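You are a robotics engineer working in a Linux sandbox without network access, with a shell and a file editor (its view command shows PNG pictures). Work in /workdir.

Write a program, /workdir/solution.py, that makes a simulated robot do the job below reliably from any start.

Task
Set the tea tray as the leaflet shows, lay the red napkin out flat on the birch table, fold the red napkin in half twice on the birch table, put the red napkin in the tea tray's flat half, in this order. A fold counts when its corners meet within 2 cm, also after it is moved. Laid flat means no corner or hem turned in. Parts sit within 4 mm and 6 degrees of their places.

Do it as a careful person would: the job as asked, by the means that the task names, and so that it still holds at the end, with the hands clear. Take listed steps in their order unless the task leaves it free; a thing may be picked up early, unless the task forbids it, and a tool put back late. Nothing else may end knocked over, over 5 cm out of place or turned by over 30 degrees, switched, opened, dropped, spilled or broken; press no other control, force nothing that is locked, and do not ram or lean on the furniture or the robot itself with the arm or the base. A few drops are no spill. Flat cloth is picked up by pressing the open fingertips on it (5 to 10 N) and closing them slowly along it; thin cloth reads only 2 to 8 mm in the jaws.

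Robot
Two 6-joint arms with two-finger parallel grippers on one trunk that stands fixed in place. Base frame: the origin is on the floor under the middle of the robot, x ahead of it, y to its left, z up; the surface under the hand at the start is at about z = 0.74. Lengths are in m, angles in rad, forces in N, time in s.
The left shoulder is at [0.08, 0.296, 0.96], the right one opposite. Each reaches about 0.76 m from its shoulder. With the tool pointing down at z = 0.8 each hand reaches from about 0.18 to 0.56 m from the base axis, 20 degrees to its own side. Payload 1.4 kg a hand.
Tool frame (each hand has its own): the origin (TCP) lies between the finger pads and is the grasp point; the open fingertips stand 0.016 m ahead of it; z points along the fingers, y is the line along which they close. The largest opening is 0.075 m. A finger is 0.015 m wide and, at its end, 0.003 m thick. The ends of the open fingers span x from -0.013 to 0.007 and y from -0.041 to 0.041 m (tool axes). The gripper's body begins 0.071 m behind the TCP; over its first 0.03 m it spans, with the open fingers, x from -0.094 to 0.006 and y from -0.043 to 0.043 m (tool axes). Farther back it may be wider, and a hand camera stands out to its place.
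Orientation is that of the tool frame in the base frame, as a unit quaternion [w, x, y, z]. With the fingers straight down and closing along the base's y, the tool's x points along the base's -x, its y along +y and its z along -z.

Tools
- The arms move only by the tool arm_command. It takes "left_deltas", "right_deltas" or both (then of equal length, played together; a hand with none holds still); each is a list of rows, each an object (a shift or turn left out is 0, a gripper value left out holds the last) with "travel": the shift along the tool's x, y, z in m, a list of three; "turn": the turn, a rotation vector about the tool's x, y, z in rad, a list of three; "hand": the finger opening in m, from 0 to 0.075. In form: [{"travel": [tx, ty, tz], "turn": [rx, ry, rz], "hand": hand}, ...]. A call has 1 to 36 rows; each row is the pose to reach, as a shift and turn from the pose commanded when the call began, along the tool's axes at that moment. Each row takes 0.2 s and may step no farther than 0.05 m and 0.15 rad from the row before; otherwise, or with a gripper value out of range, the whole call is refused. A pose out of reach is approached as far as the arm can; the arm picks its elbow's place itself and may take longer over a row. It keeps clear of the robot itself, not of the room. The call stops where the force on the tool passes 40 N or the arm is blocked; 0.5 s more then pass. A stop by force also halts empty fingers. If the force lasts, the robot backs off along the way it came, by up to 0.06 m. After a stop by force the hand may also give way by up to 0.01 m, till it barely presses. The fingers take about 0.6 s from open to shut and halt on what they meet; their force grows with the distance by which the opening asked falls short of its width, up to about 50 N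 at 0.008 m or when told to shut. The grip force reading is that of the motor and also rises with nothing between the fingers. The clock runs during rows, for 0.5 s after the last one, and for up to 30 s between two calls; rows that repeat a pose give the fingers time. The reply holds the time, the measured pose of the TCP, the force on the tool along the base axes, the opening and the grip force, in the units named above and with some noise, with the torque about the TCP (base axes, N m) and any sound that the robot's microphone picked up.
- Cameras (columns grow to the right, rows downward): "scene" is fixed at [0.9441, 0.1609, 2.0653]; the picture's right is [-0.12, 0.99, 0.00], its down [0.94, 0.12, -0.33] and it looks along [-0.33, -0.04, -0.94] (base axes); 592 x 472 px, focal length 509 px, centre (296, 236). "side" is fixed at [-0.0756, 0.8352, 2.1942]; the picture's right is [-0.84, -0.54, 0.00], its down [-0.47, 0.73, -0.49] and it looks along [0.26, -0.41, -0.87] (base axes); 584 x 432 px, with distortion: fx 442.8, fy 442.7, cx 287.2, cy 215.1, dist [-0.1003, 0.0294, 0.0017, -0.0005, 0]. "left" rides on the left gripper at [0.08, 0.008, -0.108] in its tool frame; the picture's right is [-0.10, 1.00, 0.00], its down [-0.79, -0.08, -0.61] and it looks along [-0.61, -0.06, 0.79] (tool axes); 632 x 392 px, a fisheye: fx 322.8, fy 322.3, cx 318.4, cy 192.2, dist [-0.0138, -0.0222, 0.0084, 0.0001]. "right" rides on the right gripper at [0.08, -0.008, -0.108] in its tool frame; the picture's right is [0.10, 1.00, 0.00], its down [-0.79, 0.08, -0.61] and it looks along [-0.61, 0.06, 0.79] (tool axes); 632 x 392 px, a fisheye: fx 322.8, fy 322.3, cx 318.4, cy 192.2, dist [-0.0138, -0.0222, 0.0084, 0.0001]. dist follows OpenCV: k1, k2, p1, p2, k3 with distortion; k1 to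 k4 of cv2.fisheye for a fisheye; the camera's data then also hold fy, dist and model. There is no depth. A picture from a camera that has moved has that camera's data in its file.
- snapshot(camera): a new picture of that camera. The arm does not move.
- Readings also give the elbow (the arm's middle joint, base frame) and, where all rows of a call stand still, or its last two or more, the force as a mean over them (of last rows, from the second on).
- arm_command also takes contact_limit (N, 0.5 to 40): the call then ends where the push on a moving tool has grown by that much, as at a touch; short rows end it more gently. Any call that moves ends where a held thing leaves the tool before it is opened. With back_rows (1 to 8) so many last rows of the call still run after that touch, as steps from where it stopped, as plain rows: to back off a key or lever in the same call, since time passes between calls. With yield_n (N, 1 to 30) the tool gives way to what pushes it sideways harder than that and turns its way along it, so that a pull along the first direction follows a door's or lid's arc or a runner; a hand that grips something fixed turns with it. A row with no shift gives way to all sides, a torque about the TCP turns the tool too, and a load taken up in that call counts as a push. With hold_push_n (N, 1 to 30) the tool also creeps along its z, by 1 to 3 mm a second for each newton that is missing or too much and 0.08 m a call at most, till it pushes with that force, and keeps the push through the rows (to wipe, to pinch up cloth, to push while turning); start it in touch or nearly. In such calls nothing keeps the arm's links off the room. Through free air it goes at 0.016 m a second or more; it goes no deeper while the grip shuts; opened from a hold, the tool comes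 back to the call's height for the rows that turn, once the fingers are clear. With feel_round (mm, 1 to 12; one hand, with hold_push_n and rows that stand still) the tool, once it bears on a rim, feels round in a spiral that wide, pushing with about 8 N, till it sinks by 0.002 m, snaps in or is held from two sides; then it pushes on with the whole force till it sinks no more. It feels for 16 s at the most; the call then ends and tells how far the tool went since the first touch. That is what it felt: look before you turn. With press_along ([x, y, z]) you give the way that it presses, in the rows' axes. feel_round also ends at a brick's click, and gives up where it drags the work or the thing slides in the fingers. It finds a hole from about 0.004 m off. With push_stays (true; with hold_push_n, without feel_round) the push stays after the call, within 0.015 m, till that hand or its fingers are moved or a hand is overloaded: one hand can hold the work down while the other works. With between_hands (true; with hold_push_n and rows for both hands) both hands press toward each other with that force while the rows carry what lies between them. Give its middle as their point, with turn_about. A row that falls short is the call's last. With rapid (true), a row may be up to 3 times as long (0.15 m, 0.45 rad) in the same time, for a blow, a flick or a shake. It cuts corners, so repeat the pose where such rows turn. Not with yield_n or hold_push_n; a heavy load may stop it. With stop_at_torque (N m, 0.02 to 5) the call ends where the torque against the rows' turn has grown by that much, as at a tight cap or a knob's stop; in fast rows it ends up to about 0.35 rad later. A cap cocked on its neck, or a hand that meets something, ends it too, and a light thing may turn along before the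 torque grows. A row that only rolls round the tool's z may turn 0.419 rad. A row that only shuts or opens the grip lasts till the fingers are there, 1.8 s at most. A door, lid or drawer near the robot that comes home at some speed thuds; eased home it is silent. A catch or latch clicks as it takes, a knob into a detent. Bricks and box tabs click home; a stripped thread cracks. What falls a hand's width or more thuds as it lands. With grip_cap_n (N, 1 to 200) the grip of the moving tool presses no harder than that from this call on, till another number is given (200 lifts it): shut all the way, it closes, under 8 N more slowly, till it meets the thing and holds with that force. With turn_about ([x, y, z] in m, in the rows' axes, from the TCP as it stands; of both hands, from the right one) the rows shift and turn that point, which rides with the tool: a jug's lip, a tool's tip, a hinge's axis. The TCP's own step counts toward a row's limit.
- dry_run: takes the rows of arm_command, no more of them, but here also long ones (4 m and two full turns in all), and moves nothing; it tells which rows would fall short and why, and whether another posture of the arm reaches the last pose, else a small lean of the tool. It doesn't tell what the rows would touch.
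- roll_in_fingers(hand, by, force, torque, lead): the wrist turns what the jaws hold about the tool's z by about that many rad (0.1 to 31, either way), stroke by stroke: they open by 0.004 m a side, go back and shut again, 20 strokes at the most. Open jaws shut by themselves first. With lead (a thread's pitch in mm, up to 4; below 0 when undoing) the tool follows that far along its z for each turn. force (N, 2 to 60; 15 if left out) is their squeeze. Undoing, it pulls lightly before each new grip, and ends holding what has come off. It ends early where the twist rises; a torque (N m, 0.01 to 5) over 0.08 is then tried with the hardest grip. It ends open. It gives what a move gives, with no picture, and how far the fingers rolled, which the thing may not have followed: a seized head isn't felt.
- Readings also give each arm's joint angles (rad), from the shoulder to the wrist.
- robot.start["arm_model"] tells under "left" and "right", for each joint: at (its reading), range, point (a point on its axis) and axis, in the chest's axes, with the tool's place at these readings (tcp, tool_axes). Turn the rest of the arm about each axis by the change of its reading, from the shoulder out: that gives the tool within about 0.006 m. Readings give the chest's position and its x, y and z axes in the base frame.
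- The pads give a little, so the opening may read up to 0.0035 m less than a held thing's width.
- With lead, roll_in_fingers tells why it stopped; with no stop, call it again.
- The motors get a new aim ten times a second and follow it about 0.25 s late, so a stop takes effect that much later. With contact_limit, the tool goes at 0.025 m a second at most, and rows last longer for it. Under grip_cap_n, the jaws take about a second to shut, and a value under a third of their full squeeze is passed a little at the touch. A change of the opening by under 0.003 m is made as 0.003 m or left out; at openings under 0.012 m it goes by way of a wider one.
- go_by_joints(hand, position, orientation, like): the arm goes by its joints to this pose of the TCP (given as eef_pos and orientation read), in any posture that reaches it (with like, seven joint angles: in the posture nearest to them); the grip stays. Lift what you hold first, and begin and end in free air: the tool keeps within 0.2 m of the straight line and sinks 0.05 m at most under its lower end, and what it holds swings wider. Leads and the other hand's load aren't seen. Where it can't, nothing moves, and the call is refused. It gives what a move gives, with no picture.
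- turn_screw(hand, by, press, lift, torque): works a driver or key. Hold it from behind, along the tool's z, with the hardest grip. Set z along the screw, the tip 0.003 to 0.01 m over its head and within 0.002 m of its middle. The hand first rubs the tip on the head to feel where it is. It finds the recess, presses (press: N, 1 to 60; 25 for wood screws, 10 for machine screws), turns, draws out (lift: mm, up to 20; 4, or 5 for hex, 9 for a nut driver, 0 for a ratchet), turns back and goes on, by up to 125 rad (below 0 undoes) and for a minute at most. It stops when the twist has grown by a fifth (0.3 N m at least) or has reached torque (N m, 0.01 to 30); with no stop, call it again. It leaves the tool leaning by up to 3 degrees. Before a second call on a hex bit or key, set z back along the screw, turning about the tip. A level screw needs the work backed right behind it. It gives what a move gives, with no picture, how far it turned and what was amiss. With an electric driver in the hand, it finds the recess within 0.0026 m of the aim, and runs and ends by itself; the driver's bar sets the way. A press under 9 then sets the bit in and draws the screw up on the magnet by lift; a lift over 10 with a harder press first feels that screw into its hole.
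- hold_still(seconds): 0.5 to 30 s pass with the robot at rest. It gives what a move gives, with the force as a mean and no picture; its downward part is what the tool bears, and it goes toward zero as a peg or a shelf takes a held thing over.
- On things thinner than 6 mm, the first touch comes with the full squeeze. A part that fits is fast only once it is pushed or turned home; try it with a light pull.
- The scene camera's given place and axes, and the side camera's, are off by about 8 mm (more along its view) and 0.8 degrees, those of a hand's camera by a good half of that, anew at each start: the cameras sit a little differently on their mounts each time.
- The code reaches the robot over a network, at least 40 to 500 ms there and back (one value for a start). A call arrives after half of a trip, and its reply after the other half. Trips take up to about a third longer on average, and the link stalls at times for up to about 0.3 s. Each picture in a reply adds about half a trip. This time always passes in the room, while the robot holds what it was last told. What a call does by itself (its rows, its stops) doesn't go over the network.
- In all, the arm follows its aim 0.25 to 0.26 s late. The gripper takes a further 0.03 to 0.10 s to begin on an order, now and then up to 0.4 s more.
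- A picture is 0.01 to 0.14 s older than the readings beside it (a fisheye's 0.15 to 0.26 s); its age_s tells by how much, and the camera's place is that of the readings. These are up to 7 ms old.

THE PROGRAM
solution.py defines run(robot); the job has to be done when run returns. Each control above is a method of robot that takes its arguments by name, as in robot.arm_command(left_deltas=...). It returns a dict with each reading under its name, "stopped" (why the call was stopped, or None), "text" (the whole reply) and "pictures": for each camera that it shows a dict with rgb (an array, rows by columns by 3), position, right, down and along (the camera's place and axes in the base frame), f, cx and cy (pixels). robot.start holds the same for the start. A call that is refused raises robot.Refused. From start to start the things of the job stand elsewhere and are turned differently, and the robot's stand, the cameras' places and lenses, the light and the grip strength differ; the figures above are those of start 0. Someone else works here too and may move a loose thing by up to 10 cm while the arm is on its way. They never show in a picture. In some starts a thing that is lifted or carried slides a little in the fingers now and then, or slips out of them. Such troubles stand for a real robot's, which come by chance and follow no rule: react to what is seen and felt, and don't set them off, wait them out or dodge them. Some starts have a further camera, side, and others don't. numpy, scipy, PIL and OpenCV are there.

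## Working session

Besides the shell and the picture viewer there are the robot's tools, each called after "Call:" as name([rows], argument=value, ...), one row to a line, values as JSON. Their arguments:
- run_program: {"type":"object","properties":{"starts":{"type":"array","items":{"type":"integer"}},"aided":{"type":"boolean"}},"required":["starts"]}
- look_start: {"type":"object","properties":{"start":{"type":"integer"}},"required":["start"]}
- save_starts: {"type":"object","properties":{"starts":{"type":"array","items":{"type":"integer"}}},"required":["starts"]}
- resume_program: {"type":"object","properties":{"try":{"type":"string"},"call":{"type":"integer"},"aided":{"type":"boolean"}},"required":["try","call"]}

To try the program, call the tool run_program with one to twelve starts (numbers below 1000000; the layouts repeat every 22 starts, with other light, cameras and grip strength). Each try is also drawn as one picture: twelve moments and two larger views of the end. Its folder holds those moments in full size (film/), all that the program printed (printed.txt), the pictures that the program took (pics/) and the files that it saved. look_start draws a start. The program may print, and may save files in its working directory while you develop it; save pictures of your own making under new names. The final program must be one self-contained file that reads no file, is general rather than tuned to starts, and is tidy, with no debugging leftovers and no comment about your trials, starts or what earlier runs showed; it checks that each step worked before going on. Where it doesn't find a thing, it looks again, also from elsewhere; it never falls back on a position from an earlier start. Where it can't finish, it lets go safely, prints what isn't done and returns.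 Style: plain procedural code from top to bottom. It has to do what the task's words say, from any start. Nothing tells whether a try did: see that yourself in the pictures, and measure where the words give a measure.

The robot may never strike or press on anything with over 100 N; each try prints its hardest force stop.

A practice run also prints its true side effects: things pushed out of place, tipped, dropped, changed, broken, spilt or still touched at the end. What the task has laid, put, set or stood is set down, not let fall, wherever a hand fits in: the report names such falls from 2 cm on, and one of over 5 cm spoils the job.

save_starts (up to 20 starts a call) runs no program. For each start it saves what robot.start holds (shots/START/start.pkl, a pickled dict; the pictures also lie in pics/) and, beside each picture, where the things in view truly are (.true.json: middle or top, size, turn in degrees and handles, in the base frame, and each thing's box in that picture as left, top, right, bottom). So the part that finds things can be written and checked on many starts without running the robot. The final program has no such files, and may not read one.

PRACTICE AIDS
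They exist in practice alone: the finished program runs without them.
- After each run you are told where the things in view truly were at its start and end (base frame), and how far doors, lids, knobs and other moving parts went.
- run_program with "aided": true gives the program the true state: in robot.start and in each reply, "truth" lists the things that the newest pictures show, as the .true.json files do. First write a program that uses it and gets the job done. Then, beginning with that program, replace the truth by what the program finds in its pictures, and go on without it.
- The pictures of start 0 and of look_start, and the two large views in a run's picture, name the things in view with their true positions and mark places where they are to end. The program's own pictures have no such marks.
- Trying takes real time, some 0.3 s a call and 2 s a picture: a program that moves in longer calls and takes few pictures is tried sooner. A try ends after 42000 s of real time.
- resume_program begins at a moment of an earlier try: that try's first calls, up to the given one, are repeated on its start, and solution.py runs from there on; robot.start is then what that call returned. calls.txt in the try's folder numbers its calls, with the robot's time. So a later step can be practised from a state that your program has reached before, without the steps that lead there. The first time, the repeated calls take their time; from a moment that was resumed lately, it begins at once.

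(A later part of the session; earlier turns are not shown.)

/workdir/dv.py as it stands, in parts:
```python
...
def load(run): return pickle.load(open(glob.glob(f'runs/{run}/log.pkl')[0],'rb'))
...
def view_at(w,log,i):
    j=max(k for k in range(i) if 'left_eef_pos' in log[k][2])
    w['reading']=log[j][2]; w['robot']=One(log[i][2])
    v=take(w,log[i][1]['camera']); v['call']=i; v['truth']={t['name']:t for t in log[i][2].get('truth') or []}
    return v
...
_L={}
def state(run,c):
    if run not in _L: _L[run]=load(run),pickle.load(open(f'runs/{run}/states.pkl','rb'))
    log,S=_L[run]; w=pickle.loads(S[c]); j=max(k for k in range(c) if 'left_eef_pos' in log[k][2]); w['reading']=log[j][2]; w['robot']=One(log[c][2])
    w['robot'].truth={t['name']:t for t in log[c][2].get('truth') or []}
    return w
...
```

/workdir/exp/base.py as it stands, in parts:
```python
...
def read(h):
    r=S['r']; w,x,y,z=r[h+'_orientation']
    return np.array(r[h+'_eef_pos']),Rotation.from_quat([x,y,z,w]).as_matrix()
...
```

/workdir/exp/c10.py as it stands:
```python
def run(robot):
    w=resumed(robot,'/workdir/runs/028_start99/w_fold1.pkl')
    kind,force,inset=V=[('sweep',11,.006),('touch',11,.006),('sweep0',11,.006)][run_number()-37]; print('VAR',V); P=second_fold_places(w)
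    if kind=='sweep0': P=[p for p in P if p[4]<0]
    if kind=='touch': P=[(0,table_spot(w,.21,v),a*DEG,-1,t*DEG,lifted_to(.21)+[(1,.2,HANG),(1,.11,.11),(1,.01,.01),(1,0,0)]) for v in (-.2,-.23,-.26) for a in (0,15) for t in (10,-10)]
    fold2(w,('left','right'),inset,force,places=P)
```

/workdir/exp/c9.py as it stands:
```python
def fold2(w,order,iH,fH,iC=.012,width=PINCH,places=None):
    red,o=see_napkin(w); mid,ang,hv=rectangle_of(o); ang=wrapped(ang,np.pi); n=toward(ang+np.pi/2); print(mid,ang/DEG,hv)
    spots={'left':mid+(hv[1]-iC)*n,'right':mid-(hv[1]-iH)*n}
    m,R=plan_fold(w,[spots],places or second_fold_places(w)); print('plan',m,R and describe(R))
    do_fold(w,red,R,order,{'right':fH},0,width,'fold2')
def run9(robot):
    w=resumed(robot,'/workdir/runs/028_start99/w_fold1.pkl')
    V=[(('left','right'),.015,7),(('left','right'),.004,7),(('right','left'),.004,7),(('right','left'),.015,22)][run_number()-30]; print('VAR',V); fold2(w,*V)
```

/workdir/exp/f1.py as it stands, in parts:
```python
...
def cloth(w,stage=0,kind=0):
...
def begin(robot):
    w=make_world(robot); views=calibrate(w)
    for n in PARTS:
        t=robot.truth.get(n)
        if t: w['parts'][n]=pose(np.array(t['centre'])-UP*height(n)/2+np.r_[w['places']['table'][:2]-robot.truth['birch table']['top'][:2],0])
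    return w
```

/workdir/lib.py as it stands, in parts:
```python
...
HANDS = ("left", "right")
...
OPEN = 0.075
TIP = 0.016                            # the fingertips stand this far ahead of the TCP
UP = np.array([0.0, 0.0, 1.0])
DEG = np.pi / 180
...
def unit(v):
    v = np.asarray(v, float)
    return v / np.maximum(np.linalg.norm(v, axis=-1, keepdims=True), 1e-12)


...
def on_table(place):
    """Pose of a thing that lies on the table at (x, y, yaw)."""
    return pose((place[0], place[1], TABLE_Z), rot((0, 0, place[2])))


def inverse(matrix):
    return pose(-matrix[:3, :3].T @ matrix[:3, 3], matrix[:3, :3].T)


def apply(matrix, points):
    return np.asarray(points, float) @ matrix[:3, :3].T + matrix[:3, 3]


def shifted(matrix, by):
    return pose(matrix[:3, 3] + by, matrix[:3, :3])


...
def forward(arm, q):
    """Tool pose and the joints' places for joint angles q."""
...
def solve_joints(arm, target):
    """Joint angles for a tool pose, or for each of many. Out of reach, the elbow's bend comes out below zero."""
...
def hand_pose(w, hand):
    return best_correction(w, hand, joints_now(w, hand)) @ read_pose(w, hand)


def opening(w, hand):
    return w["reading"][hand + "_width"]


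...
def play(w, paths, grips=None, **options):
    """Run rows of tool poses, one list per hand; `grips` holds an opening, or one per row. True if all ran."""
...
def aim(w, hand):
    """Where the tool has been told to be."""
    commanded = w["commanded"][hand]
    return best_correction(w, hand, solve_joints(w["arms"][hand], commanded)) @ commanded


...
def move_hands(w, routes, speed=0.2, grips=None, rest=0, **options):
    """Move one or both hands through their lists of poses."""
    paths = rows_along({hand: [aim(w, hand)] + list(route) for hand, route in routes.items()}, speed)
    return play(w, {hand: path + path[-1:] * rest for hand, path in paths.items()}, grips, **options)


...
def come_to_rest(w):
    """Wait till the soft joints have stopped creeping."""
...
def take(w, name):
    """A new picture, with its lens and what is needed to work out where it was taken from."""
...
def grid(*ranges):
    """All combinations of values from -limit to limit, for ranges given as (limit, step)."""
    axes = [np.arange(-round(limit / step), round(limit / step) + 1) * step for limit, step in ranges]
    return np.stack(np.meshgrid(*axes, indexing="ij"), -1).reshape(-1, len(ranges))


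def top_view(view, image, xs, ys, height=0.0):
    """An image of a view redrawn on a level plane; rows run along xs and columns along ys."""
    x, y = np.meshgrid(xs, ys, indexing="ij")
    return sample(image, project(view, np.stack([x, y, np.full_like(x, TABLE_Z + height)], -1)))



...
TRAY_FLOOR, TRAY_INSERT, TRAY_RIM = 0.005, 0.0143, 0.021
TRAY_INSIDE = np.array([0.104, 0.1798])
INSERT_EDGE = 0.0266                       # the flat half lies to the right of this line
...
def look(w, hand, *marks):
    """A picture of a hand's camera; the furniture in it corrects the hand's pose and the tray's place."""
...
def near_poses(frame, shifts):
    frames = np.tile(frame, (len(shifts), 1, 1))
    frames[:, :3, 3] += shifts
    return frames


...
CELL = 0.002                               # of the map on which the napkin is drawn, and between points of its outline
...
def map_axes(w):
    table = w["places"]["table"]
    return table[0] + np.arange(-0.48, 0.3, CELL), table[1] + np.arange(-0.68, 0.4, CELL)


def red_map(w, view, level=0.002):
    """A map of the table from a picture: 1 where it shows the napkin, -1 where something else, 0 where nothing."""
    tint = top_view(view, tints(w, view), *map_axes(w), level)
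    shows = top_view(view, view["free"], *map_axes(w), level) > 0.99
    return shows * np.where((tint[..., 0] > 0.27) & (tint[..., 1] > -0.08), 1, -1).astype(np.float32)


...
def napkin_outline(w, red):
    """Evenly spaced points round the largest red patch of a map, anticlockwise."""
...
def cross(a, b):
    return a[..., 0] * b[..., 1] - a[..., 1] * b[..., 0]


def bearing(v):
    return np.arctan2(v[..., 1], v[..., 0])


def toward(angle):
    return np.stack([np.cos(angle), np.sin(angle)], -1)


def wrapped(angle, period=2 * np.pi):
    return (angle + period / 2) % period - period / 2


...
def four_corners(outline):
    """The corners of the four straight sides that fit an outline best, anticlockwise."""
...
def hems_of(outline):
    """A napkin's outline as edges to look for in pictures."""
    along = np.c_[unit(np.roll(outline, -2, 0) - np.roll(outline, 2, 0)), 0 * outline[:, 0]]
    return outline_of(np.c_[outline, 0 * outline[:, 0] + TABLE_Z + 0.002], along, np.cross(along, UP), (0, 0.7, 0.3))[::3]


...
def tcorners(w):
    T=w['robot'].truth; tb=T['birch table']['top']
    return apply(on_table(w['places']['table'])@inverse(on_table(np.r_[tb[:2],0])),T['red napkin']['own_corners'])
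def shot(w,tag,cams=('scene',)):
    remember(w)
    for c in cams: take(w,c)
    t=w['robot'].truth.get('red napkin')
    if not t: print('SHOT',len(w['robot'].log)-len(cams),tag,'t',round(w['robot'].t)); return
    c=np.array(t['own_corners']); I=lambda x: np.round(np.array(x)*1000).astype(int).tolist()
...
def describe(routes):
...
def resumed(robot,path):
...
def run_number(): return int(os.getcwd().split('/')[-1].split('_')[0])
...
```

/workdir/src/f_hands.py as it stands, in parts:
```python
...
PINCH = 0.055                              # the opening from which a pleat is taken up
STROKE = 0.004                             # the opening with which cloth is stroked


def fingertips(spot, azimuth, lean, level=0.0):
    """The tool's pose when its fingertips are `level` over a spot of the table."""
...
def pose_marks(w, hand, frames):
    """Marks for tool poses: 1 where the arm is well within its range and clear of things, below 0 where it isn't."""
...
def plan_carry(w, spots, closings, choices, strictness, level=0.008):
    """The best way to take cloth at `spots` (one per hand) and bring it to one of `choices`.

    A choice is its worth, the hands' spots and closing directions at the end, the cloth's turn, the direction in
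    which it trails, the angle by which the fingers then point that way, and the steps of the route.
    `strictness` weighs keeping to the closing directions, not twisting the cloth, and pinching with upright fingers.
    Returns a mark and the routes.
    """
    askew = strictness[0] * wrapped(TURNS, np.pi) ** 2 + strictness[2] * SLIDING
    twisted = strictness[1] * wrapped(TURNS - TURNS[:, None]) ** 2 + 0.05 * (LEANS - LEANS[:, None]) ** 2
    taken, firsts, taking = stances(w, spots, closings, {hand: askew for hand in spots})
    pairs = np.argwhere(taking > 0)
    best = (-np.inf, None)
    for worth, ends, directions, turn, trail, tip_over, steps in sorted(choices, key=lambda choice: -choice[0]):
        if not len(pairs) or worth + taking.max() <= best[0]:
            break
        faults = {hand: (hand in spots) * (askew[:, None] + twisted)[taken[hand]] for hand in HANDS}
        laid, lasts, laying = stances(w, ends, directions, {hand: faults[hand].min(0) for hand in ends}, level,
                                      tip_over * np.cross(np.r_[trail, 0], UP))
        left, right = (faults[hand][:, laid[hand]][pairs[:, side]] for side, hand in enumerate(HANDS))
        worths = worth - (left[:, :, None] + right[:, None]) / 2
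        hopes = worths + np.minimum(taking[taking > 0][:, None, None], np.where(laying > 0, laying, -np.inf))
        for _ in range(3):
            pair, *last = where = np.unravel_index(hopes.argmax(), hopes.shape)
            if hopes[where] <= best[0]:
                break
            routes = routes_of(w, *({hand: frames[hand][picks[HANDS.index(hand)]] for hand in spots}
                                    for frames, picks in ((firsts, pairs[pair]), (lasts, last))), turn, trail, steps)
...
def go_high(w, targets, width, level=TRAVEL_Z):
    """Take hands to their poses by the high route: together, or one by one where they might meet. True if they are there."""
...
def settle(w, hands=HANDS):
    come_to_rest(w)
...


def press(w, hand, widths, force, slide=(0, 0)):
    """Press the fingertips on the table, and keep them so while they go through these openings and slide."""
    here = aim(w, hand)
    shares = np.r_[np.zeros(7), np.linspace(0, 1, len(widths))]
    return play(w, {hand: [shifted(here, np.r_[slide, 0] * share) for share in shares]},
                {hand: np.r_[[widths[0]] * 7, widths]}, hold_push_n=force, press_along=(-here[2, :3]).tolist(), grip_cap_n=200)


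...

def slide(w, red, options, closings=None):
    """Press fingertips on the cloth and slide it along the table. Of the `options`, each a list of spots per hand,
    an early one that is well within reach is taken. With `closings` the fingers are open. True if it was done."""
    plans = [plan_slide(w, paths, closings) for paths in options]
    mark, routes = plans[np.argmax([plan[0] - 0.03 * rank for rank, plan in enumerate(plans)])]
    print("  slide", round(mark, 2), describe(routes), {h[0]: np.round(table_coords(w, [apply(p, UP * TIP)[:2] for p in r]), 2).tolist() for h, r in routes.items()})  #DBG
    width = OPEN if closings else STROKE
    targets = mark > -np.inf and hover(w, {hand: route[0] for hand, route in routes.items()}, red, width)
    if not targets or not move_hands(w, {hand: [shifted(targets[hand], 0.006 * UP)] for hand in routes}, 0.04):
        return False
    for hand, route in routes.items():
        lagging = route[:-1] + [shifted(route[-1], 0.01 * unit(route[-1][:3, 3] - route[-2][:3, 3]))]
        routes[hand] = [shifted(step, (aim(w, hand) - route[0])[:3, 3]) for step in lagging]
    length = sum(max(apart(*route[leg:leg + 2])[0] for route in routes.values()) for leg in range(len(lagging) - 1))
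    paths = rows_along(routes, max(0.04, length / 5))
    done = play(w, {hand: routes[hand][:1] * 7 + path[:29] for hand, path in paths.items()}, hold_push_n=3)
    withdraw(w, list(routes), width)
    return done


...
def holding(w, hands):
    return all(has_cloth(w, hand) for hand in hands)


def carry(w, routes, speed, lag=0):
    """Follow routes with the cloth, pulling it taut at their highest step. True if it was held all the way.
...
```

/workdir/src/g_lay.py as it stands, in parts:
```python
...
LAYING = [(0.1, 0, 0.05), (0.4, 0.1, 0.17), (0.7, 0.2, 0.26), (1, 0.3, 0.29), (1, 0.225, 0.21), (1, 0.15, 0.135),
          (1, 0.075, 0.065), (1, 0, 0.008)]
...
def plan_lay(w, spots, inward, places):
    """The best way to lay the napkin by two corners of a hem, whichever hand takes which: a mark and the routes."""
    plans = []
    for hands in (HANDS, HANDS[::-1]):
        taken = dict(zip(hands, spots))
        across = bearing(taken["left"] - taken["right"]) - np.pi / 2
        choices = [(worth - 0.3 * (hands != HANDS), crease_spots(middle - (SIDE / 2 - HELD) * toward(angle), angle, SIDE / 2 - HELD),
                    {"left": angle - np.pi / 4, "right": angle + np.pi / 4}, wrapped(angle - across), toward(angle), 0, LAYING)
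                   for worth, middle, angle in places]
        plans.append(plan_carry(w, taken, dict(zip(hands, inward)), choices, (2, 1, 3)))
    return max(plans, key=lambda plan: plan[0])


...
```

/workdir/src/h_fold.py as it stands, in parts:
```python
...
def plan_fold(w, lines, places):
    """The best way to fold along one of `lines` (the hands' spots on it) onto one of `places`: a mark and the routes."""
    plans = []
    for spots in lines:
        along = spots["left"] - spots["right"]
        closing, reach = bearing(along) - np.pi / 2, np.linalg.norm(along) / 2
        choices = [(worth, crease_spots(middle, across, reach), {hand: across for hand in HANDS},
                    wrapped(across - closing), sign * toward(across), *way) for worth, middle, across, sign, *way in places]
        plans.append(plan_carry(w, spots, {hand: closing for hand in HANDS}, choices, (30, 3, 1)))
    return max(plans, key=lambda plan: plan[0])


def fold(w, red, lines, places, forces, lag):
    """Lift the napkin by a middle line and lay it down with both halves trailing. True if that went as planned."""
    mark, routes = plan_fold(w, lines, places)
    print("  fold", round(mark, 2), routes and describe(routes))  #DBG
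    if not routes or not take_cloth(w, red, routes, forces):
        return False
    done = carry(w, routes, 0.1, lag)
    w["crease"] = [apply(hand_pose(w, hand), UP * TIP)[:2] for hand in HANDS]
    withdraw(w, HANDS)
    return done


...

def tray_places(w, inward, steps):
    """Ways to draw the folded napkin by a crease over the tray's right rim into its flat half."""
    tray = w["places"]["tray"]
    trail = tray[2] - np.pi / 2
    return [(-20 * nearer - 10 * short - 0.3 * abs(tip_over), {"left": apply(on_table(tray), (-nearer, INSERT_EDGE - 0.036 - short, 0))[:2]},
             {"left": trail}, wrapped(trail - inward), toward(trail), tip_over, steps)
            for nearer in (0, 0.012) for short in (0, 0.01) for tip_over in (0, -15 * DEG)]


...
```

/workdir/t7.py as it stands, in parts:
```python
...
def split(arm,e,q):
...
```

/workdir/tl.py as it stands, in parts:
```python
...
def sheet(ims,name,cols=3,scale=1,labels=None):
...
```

View /workdir/v/a.png

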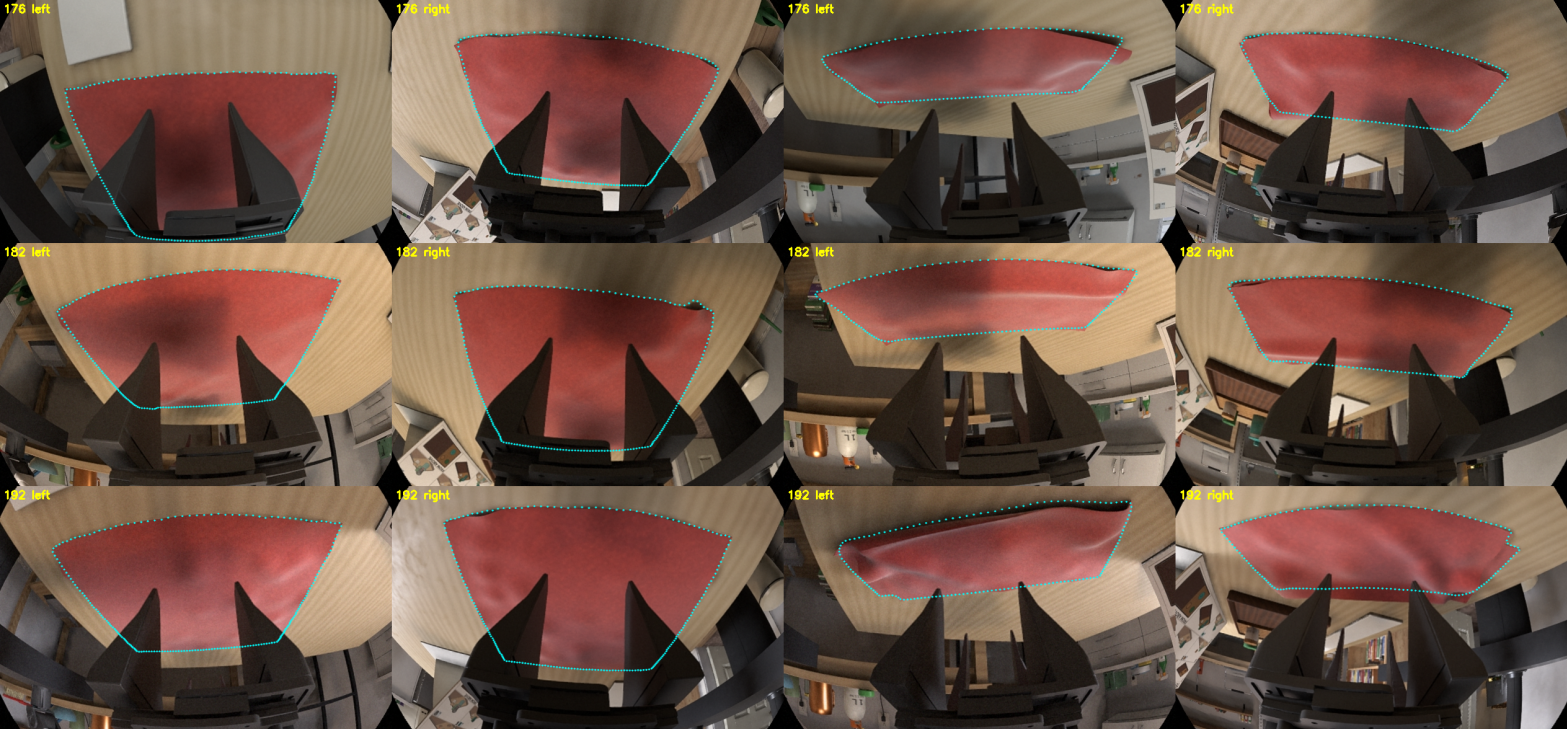

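```bash
cd /workdir && ls -t exp | head -14 | tr '\n' ' '; for r in 036 037 038 039; do echo "== $r"; grep -E "^SHOT|pinch|tray" runs/${r}_start99/dbg.txt | cut -c1-150 | tail -7; done; grep -n "tray" exp/c9.py exp/c10.py 2>/dev/null | cut -c1-260 | head
```

```text
k1.py f1.py f3.py f2.py g0.py g2.py g1.py c10.py c9.py c8.py c7.py c6.py cx.py c5.py == 036
SHOT 15 pinchl t 337 open 0.47 top 23 sides [306.  11. 303.   3.] diag [305. 305.] z [ 1. 11.  1.  1.] w 0.0024 0.0551
  pinch right 0.0089 [-4.1  6.5 -3.5]
SHOT 20 pinchr t 349 open 0.44 top 30 sides [260.  10. 270.   8.] diag [263. 267.] z [ 1. 11.  2.  1.] w 0.0024 0.0089
SHOT 25 up t 354 open 0.38 top 75 sides [226.  10. 231.   5.] diag [228. 230.] z [ 1. 11.  2.  1.] w 0.0024 0.0024
SHOT 29 hang t 360 open 0.1 top 176 sides [47. 16. 21. 35.] diag [42. 36.] z [41. 33. 25. 17.] w 0.0022 0.0024
SHOT 33 laid t 366 open 0.26 top 24 sides [45. 33. 13. 23.] diag [19. 45.] z [8. 1. 2. 1.] w 0.0024 0.003
SHOT 42 fold2 t 381 open 0.27 top 23 sides [43. 33. 13. 25.] diag [19. 44.] z [10.  1.  3.  2.] w 0.0751 0.0751
== 037
SHOT 15 pinchl t 338 open 0.47 top 24 sides [306.  11. 303.   4.] diag [305. 304.] z [ 1. 11.  1.  1.] w 0.003 0.0551
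  pinch right 0.0092 [-1.5  4.7  0.2]
SHOT 20 pinchr t 344 open 0.44 top 27 sides [268.  11. 268.   3.] diag [270. 265.] z [ 1. 11.  1.  1.] w 0.003 0.0092
SHOT 25 up t 349 open 0.39 top 81 sides [234.   9. 233.   3.] diag [234. 232.] z [ 1. 11.  2.  1.] w 0.003 0.0092
SHOT 29 hang t 355 open 0.09 top 195 sides [24.  6. 17.  6.] diag [18. 23.] z [ 7. 16. 13.  4.] w 0.003 0.0092
SHOT 33 laid t 362 open 0.24 top 33 sides [42.  9. 12. 51.] diag [39. 15.] z [ 1. 11.  2.  0.] w 0.0032 0.0092
SHOT 42 fold2 t 376 open 0.25 top 25 sides [42.  9. 12. 51.] diag [39. 14.] z [ 1. 11.  2.  1.] w 0.0751 0.0745
== 038
SHOT 15 pinchl t 338 open 0.47 top 24 sides [304.  11. 302.   4.] diag [304. 302.] z [ 1. 11.  1.  1.] w 0.003 0.0551
  pinch right 0.0024 [-3.   6.1 -3.5]
SHOT 20 pinchr t 345 open 0.44 top 30 sides [258.  10. 265.   8.] diag [259. 264.] z [ 1. 11.  2.  1.] w 0.003 0.0024
SHOT 25 up t 350 open 0.38 top 80 sides [219.  10. 229.  10.] diag [222. 226.] z [ 2. 11.  2.  1.] w 0.0027 0.0024
SHOT 29 hang t 356 open 0.08 top 188 sides [44. 18. 23. 20.] diag [34. 39.] z [25. 35. 24. 14.] w 0.0027 0.0024
SHOT 33 laid t 362 open 0.24 top 27 sides [24. 10.  6. 29.] diag [23. 14.] z [ 1. 13.  3.  1.] w 0.003 0.0024
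SHOT 42 fold2 t 377 open 0.25 top 33 sides [28.  9.  5. 29.] diag [26. 12.] z [ 1. 12.  3.  1.] w 0.0751 0.0748
== 039
SHOT 15 pinchl t 338 open 0.48 top 22 sides [306.  11. 303.   4.] diag [305. 304.] z [ 1. 11.  1.  1.] w 0.003 0.0551
  pinch right 0.0032 [-1.9  4.7 -2.9]
SHOT 20 pinchr t 349 open 0.45 top 26 sides [265.  11. 264.   3.] diag [266. 263.] z [ 1. 11.  1.  1.] w 0.003 0.0032
SHOT 25 up t 354 open 0.38 top 75 sides [219.  11. 217.   3.] diag [220. 216.] z [ 1. 11.  1.  1.] w 0.003 0.0032
SHOT 29 hang t 360 open 0.07 top 186 sides [32. 12. 15. 11.] diag [24. 24.] z [25. 28. 27. 20.] w 0.003 0.003
SHOT 33 laid t 367 open 0.24 top 24 sides [20.  9. 13.  8.] diag [19. 15.] z [ 1. 12.  3.  2.] w 0.003 0.0035
SHOT 42 fold2 t 380 open 0.27 top 19 sides [21.  9. 12.  9.] diag [19. 15.] z [ 1. 12.  3.  2.] w 0.0751 0.0751
```

```bash
cd /workdir && cat > t54.py <<'E'
# t54.py RUN_startK tag scale: enlarged hand pictures of looks after a checkpoint tag
from dv import *
import sys,re
ims=[];L=[]
for a in sys.argv[1].split(','):
    run,c=a.split(':'); log=load(run); c=int(c)
    while log[c][0]!='snapshot': c+=1
    cam=log[c][1]['camera']; im=log[c][2]['pictures'][cam]['rgb']; ims.append(cv2.resize(np.uint8(255*(im/255)**.75),(632,392))); L.append(f'{a} {cam}')
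sheet(ims,'a',int(sys.argv[2]) if len(sys.argv)>2 else 2,float(sys.argv[3]) if len(sys.argv)>3 else 1,L)
E
python3 t54.py 049_start185:709,049_start185:717,049_start185:697,049_start185:696 2 1
```

```text
(no output)
```

View /workdir/v/a.png

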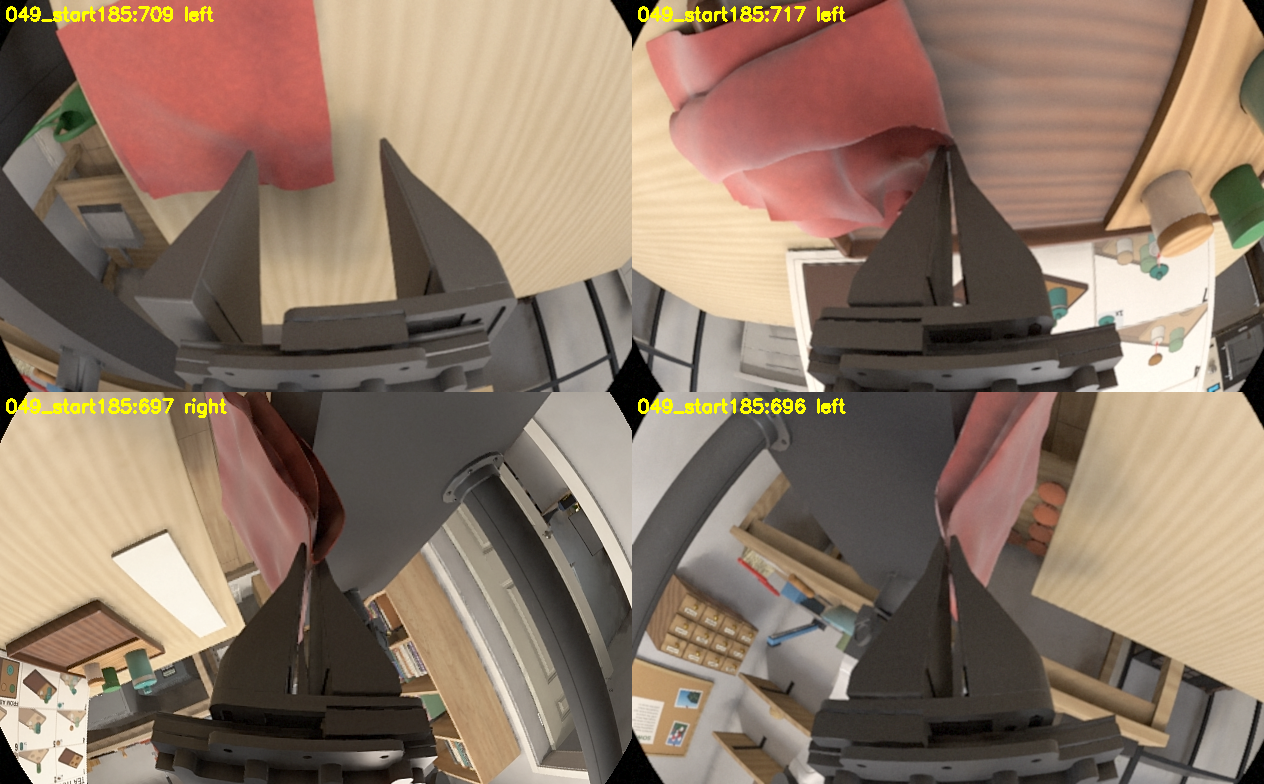

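```bash
cd /workdir && python3 - <<'E'
p='src/f_hands.py'; s=open(p).read()
a=s.index('def press(w, hand, widths'); b=s.index('def slide(w, red, options')
s=s[:a]+'''def tip_of(frame):
    return apply(frame, UP * TIP)


def has_cloth(w, hand):
    return 0.0009 < opening(w, hand) < 0.02


def cloth_shift(w, view, red, spot):
    """How far the cloth round a spot lies from where a map has it, as a picture shows it; also how well that fits."""
    xs, ys = map_axes(w)
    row, column = int((spot[0] - xs[0]) / CELL), int((spot[1] - ys[0]) / CELL)
    seen = np.pad(red_map(w, view), 100)[row + 60:row + 141, column + 60:column + 141]
    known = np.pad(red, 100)[row + 35:row + 166, column + 35:column + 166]
    fits = cv2.matchTemplate(known, seen, cv2.TM_CCORR) / max(1, np.abs(seen).sum())
    shifts = -grid((25 * CELL, CELL), (25 * CELL, CELL))
    best = np.argmax(fits.ravel() - np.linalg.norm(shifts, axis=1))
    return shifts[best], fits.ravel()[best]


def hover(w, targets, red, width, smooth=False):
    """Bring the fingertips over their poses on the cloth. Returns the poses as corrected by a look, or None if the
    cloth isn't as the map has it. A `smooth` napkin's outline tells each hand exactly where it is."""
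    if not go_high(w, {hand: shifted(target, 0.06 * UP) for hand, target in targets.items()}, width):
        return None
    come_to_rest(w)
    targets, hems = dict(targets), hems_of(napkin_outline(w, red))
    for hand, target in targets.items():
        view = look(w, hand, *[hems] * smooth)
        shift, fits = cloth_shift(w, view, red, tip_of(target))
        print("  cloth shift", hand, np.round(shift * 1000), round(float(fits), 2), round(overlap(w, view, red), 2))  #DBG
        if fits < 0.7 or smooth and overlap(w, view, red) < 0.85:
            return None
        targets[hand] = target if smooth else shifted(target, np.r_[shift, 0])
    for level in (0.025, 0.011)[:1 + smooth]:
        if not move_hands(w, {hand: [shifted(target, level * UP)] for hand, target in targets.items()}, 0.04):
            return None
        settle(w, targets)
    return targets


def overlap(w, view, red):
    """The share of the napkin, in a picture or on a map, on which the two agree."""
    seen = red_map(w, view)
    either = (seen * red != 0) & (np.maximum(seen, red) > 0)
    return np.sum(either & (seen == red)) / max(1, either.sum())


def pressing(w, hand, frame, force):
    """The pose to ask for so that fingertips that touch the table in a pose press straight down on it."""
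    arm = w["arms"][hand]
    q = solve_joints(arm, frame)
    heights = np.array([tip_of(forward(arm, q + step)[0])[2] for step in 1e-4 * np.eye(7, 6)])
    bent = forward(arm, q - force * (heights[:6] - heights[6]) / 1e-4 / STIFFNESS)[0]
    return shifted(bent @ inverse(forward(arm, q)[0]) @ frame, -GIVE * force * UP)


def pinch(w, targets, forces):
    """Press the open fingertips on the cloth, from just over it, and close them slowly along it."""
    touching = dict(targets)
    print("  above", {hand[0]: np.round((tip_of(hand_pose(w, hand)) - tip_of(targets[hand])) * 1000, 1) for hand in targets})  #DBG
    for share in (0.5, 1, 1):
        move_hands(w, {hand: [pressing(w, hand, frame, share * forces[hand])] for hand, frame in touching.items()},
                   0.03, rest=2)
        for hand, frame in touching.items():
            rise = tip_of(hand_pose(w, hand))[2] + GIVE * share * forces[hand] - tip_of(frame)[2]
            touching[hand] = shifted(frame, rise * UP)
        print("  press", {hand[0]: (np.round((tip_of(hand_pose(w, hand)) - tip_of(targets[hand])) * 1000, 1), w["reading"][hand + "_ft_force"][2], round(float(np.arcsin(hand_pose(w, hand)[2, 1]) / DEG), 1)) for hand in targets})  #DBG
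    for rows in (7, 1):
        play(w, {hand: [aim(w, hand)] * rows for hand in targets},
             {hand: np.linspace(opening(w, hand), 0, rows + 1)[1:] for hand in targets}, grip_cap_n=200)
    print("  pinch", {hand[0]: (opening(w, hand), np.round((tip_of(hand_pose(w, hand)) - tip_of(targets[hand])) * 1000, 1)) for hand in targets})  #DBG
    move_hands(w, {hand: [shifted(frame, 0.003 * UP)] for hand, frame in touching.items()}, 0.05)


def withdraw(w, hands, width=0.02):
    """Open the fingers a little and draw them back from the cloth."""
    play(w, {hand: [aim(w, hand)] * 2 for hand in hands}, {hand: max(width, opening(w, hand)) for hand in hands})
    routes = {}
    for hand in hands:
        ways = unit(np.linspace(-aim(w, hand)[:3, 2], UP + (0.4, 0, 0), 6))
        frames = near_poses(aim(w, hand), 0.05 * ways)
        routes[hand] = [frames[np.argmax(np.minimum(pose_marks(w, hand, frames), 0.5) - 0.02 * np.arange(6))]]
    move_hands(w, routes, speed=0.06)
    settle(w, hands)


def let_down(w, hands, trail, width=0.04):
    """Let go of a crease: the finger on the side where the cloth trails stays, the other one moves away over the table."""
    shares, paths = np.linspace(0, 1, 6)[1:], {}
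    for hand in hands:
        closing = aim(w, hand)[:3, 1]
        away = np.r_[-np.sign(closing[:2] @ trail) * closing[:2], abs(closing[2])]
        paths[hand] = [shifted(aim(w, hand), share * width / 2 * away) for share in shares]
    play(w, paths, {hand: shares * width for hand in hands})
    withdraw(w, hands)


def open_on_table(w, hand, outward=(0, 0)):
    """Let a pleat go by opening the fingers while they press on it, which spreads it out again."""
    here, shares = aim(w, hand), np.r_[np.zeros(7), np.linspace(0, 1, 5)]
    play(w, {hand: [shifted(here, np.r_[outward, 0] * share) for share in shares]}, {hand: shares * PINCH},
         hold_push_n=4, press_along=(-here[2, :3]).tolist())


def take_cloth(w, red, routes, forces, width=PINCH, smooth=False):
    """Pinch the cloth where the routes begin. True if each hand holds it; else it is left lying."""
    targets = hover(w, {hand: route[0] for hand, route in routes.items()}, red, width, smooth)
    if targets is None:
        return False
    pinch(w, targets, forces)
    if holding(w, routes):
        return True
    for hand in routes:
        open_on_table(w, hand)
    withdraw(w, list(routes))
    return False


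'''+s[b:]
s=s.replace('''STROKE = 0.004                             # the opening with which cloth is stroked
''','''STROKE = 0.004                             # the opening with which cloth is stroked
STIFFNESS = np.array([340, 350, 350, 35, 18, 12])       # of the joints, in N m per rad
GIVE = 0.00015                             # of the links, in m per N
''')
open(p,'w').write(s)

p='src/h_fold.py'; s=open(p).read()
s=s.replace('''    if not routes or not take_cloth(w, red, routes, forces):
        return False
    done = carry(w, routes, 0.1, lag)
    w["crease"] = [apply(hand_pose(w, hand), UP * TIP)[:2] for hand in HANDS]
    withdraw(w, HANDS)
''','''    if not routes or not take_cloth(w, red, routes, forces, smooth=True):
        return False
    done = carry(w, routes, 0.1, lag)
    w["crease"] = [tip_of(hand_pose(w, hand))[:2] for hand in HANDS]
    let_down(w, HANDS, (tip_of(routes["left"][-2]) - tip_of(routes["left"][-1]))[:2])
''')
a=s.index('def tray_places')
s=s[:a]+'''def tray_places(w, inward, inset, high):
    """Ways to draw the folded napkin by its closed corner over the tray's near right corner into the flat half."""
    tray = w["places"]["tray"]
    trail = tray[2] - 135 * DEG
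    steps = [(0, 0, 0.5 * high), (0.3, 0.08, high), (1, 0.27, high), (1, 0.2, high), (1, 0.1, 0.7 * high), (1, 0.03, 0.02), (1, 0, 0)]
    places = []
    for short in (0, 0.008, 0.016):
        corner = apply(on_table(tray), (TRAY_INSIDE[0] - 0.014 - short, INSERT_EDGE - 0.014 - short, 0))[:2]
        places += [(-20 * short - 0.3 * np.linalg.norm(tilt), {"left": corner + inset * toward(trail)}, {"left": trail + np.pi / 2},
                    wrapped(trail - inward), toward(trail), tilt, steps)
                   for tilt in np.outer((0, 15 * DEG, 30 * DEG), np.cross(np.r_[toward(trail + np.pi / 2), 0], UP))]
    return places


def put_in_tray(w, red, outline, inset=0.025, high=0.07, force=5):
    corners = four_corners(outline)
    closed = np.linalg.norm(corners - w["crease"][0], axis=1).argmin()
    inward = unit(corners[closed - 2] - corners[closed])
    mark, routes = plan_carry(w, {"left": corners[closed] + inset * inward}, {"left": bearing(inward) + np.pi / 2},
                              tray_places(w, bearing(inward), inset, high), (30, 3, 1), TRAY_FLOOR + 0.005)
    print("  to tray", round(mark, 2), routes and describe(routes))  #DBG
    if not routes or not take_cloth(w, red, routes, {"left": force}, OPEN, True):
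        return False
    shot(w, "taken", ["left"])  #DBG
    done = carry(w, routes, 0.08)
    shot(w, "laid", ["left"])  #DBG
    withdraw(w, ["left"], 0.035)
    return done
'''
# the tilt at the end of a carry is now a rotation vector
s=s.replace('''wrapped(across - closing), sign * toward(across), *way) for worth, middle, across, sign, *way in places]''',
'''wrapped(across - closing), sign * toward(across), sign * tip_over * np.cross(np.r_[toward(across), 0], UP), steps)
                   for worth, middle, across, sign, tip_over, steps in places]''')
open(p,'w').write(s)
p='src/f_hands.py'; s=open(p).read()
s=s.replace('for worth, ends, directions, turn, trail, tip_over, steps in sorted','for worth, ends, directions, turn, trail, tilt, steps in sorted')
s=s.replace('''level,
                                      tip_over * np.cross(np.r_[trail, 0], UP))''','level, tilt)')
s=s.replace('which it trails, the angle by which the fingers then point that way, and the steps of the route.',"which it trails, the rotation vector by which the fingers are then tilted, and the steps of the route.")
open(p,'w').write(s)
p='src/g_lay.py'; s=open(p).read()
s=s.replace('toward(angle), 0, LAYING)','toward(angle), 0 * UP, LAYING)')
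open(p,'w').write(s)
E
cat > exp/k2.py <<'E'
def run(robot):
    w=resumed(robot,'/workdir/runs/049_start185/w_fold2.pkl')
    red,o=seen(w,'fold2'); kind=[(.025,.07),(.018,.07),(.025,.2),(.03,.045)][(run_number()-51)%4]; print(kind)
    print(put_in_tray(w,red,o,*kind)); take(w,'left'); seen(w,'tray')
E
./build.py exp/f1.py exp/k2.py; grep -n "resumed(" exp/c10.py | head -2; cat t33.py | head -30
```

```text
2:    w=resumed(robot,'/workdir/runs/028_start99/w_fold1.pkl')
from t32 import *
import time,lib
def uv(w,p): return tuple(int(x) for x in np.round(table_coords(w,p[:2])*100))
def tilt(R): return {h[0]:tuple(int(x) for x in np.round(np.arcsin(r[-1][:2,2])/DEG)) for h,r in R.items()}
def mids(mid,ang,hv): return mid+turned(np.array([(1,0),(0,1),(-1,0),(0,-1)])*hv,ang)
for s in map(int,sys.argv[1:]):
    w,T=ready(s); tb=w['places']['table']; t=[time.time()]
    print(s,tb[:2],end=' ')
    for ang in (-8,8,0):
        c=mids(table_spot(w,.185,MIDDLE),ang*DEG,(SIDE/2,SIDE/2))
        m,R=plan_fold(w,[middle_line(c,k,(.018,.018)) for k in range(4)],first_fold_places(w)); print(round(m,2),end=' ')
    print(R and describe(R))
    if not R: continue
    e=np.array([apply(R[h][-1],UP*TIP)[:2] for h in HANDS]); c=bearing(e[0]-e[1])-np.pi/2; mid=e.mean(0)+(SIDE/4-BITE)*toward(c)
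    m,R=plan_fold(w,[crease_spots(mid,c+np.pi/2,SIDE/4-.009)],second_fold_places(w)); t.append(time.time())
    print('   across',round(c/DEG),uv(w,mid),'fold2',round(m,2),R and describe(R),R and tilt(R),R and [uv(w,R[h][-1][:3,3]) for h in HANDS])
    if not R: continue
    e=np.array([apply(R[h][-1],UP*TIP)[:2] for h in HANDS]); c=bearing(e[0]-e[1])-np.pi/2; spot=e.mean(0)+.015*toward(c); out='   tray'
    for steps in ([(0.06, 0, 0.03), (0.5, 0.1, 0.035), (1, 0.2, 0.035), (1, 0.08, 0.03), (1, 0.02, 0.02), (1, 0, 0)],lifted_to(0.22) + [(1, 0.22, HANG - 0.01), (1, 0.12, 0.06), (1, 0.02, 0.02), (1, 0, 0)]):
        m,R=plan_carry(w,{'left':spot},{'left':c+np.pi},tray_places(w,c+np.pi,steps),(30,3,1),TRAY_FLOOR+.01); out+=f' {m:.2f} {R and describe(R)} {R and tilt(R)}'
    print(out,round(time.time()-t[0],1))
```

Call:
resume_program(try="049_start185", call=705, aided=true)

```text
start 185: the program ran to its end; ended at 1328 s after 35 calls; force stops 0; side effects: none; picture: runs/051_start185/film.png
truly, at the start (base frame, m): wooden tea tray middle [0.502, 0.376, 0.751], turned -91.0 degrees; tea cup middle [0.284, 0.558, 0.784], turned 169.0 degrees; mint tea tin middle [0.285, 0.292, 0.778], turned 147.0 degrees; sugar pot middle [0.276, 0.215, 0.77], turned 24.0 degrees; tea infuser middle [0.315, 0.46, 0.775], turned -90.0 degrees; cup lid middle [0.266, 0.382, 0.761], turned -172.0 degrees; sugar pot lid middle [0.315, 0.127, 0.757], turned -90.0 degrees; red napkin middle [0.469, -0.253, 0.758], its own corners [[0.477, -0.165, 0.764], [0.503, -0.249, 0.741], [0.531, -0.391, 0.741], [0.34, -0.208, 0.741]], 36% lying open; birch table top [0.63, 0.17, 0.74], turned -90.0 degrees; tea tray's flat half top [0.501, 0.3, 0.745], turned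 -91.0 degrees; drying board middle [0.315, 0.34, 0.744], turned -90.0 degrees
truly, at the end (base frame, m): wooden tea tray middle [0.544, 0.354, 0.751], turned -93.0 degrees; tea cup middle [0.497, 0.46, 0.781], turned 172.0 degrees; mint tea tin middle [0.603, 0.492, 0.775], turned 110.0 degrees; sugar pot middle [0.598, 0.412, 0.767], turned 103.0 degrees; tea infuser middle [0.496, 0.46, 0.8], turned -103.0 degrees; cup lid middle [0.497, 0.46, 0.835], turned -173.0 degrees; sugar pot lid middle [0.597, 0.411, 0.791], turned -43.0 degrees; red napkin middle [0.552, 0.266, 0.752], its own corners [[0.487, 0.179, 0.746], [0.499, 0.19, 0.758], [0.487, 0.191, 0.75], [0.486, 0.186, 0.748]], 24% lying open; birch table top [0.63, 0.17, 0.74], turned -90.0 degrees; tea tray's flat half top [0.54, 0.278, 0.745], turned -93.0 degrees; moisture meter middle [0.25, -0.617, 0.91], turned 90.0 degrees; copper watering jug middle [0.038, -0.681, 0.962], turned -70.0 degrees; drying board middle [0.315, 0.34, 0.744], turned -90.0 degrees; seedling tray middle [0.52, -0.66, 0.934], turned 90.0 degrees; soaking bowl middle [-0.17, -0.63, 0.928], turned 90.0 degrees
```

```bash
cd /workdir; cat runs/051_start185/dbg.txt | sed 's/array//g' | cut -c1-200
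```

```text
SHOT 5 fold2 t 1277 open 0.27 top 18 sides [18, 16, 4, 9] diag [13, 16] z [1, 12, 4, 3] w [751, 745]
FOLD2 10:17 20:13 21:15 30:9 31:15 32:4 [157. 156. 153. 162.] 4 0.256
CHECKPOINT fold2 call 5 t 1276.6
(0.025, 0.07)
  to tray 0.23 {'l': [(48, 10), (59, 42)]}
  look 9 [  0.88   7.     0.77 119.  ] [ 4.  -4.1  0.4 -1.2 -3.2  4.6  0.   0.5 -0.8  0.   0. ]
  cloth shift left [-0. -2.] 0.99 0.96
  above {'l': ([ 0.5,  2. , 10.2])}
  press {'l': (([-0.6, -0.1, -0.1]), 1.7, -0.2)}
  press {'l': (([-0.4,  0.4, -0.6]), 7.3, -0.1)}
  press {'l': (([-0.4,  0.4, -0.6]), 7.2, -0.1)}
  pinch {'l': (0.0024, ([ 1.4, -1.8, -1. ]))}
SHOT 23 taken t 1306 open 0.24 top 34 sides [21, 17, 3, 9] diag [12, 18] z [1, 12, 4, 3] w [24, 745]
SHOT 25 hang t 1311 open 0.18 top 102 sides [18, 16, 4, 11] diag [14, 15] z [1, 11, 3, 3] w [24, 745]
SHOT 27 laid t 1316 open 0.23 top 39 sides [19, 14, 6, 7] diag [12, 17] z [7, 17, 10, 7] w [24, 745]
True
SHOT 35 tray t 1327 open 0.24 top 39 sides [20, 14, 5, 7] diag [13, 17] z [6, 18, 10, 8] w [751, 745]
TRAY 10:20 20:12 21:14 30:7 31:16 32:5 [178. 172. 135. 133.] 11 0.242
CHECKPOINT tray call 35 t 1327.2
```

```bash
cd /workdir
cat > t55.py <<'E'
# t55.py RUN_startK,.. tags : hand picture or top view (true corners) at SHOTs
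from dv import *
import sys,dv
ims=[];L=[]
def top(w,v,T,left,res=.0013):
    tb=w['places']['table']; xs=tb[0]+np.arange(0.02,-.45,-res); ys=tb[1]+np.arange(left,left-.47,-res)
    im=np.clip(top_view(v,v['rgb'],xs,ys,.004),0,255).astype(np.uint8).copy()
    P=lambda p:(int((ys[0]-p[1])/res),int((xs[0]-p[0])/res))
    if 'red napkin' in T:
        c=apply(on_table(tb)@inverse(on_table(np.r_[T['birch table']['top'][:2],0])),T['red napkin']['own_corners'])
        for i,p in enumerate(c):
            cv2.circle(im,P(p),2,(0,255,255),-1); cv2.putText(im,str(i),np.add(P(p),[(-12,-4),(4,-4),(4,12),(-12,12)][i]).tolist(),0,.45,(0,255,255),1)
    return im
for d in sum([sorted(glob.glob(f'runs/{r}*')) for r in sys.argv[1].split(',')],[]):
    run=d[5:]; log=load(run)
    for l in open(d+'/dbg.txt'):
        if l.startswith('SHOT') and l.split()[2] in sys.argv[2].split(','):
            c=int(l.split()[1]); w=state(run,c); tag=l.split()[2]
            while c<len(log) and log[c][0]=='snapshot':
                v=view_at(w,log,c); c+=1
                if v['name'] in HANDS: im=cv2.resize(np.uint8(255*(v['rgb'][:,120:512]/255)**.75),(362,362),interpolation=cv2.INTER_AREA)
                else: im=top(w,v,v['truth'],.37 if tag=='tray' else -.03)
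                ims.append(im); L.append(f'{run[:3]} {run[9:]} {tag}')
                if v['name'] not in HANDS: break
    dv._L.clear()
sheet(ims,'a',int(sys.argv[3]) if len(sys.argv)>3 else 4,float(sys.argv[4]) if len(sys.argv)>4 else 1,L)
E
python3 t55.py 051 fold2,taken,hang,laid,tray 3
```

```text
(no output)
```

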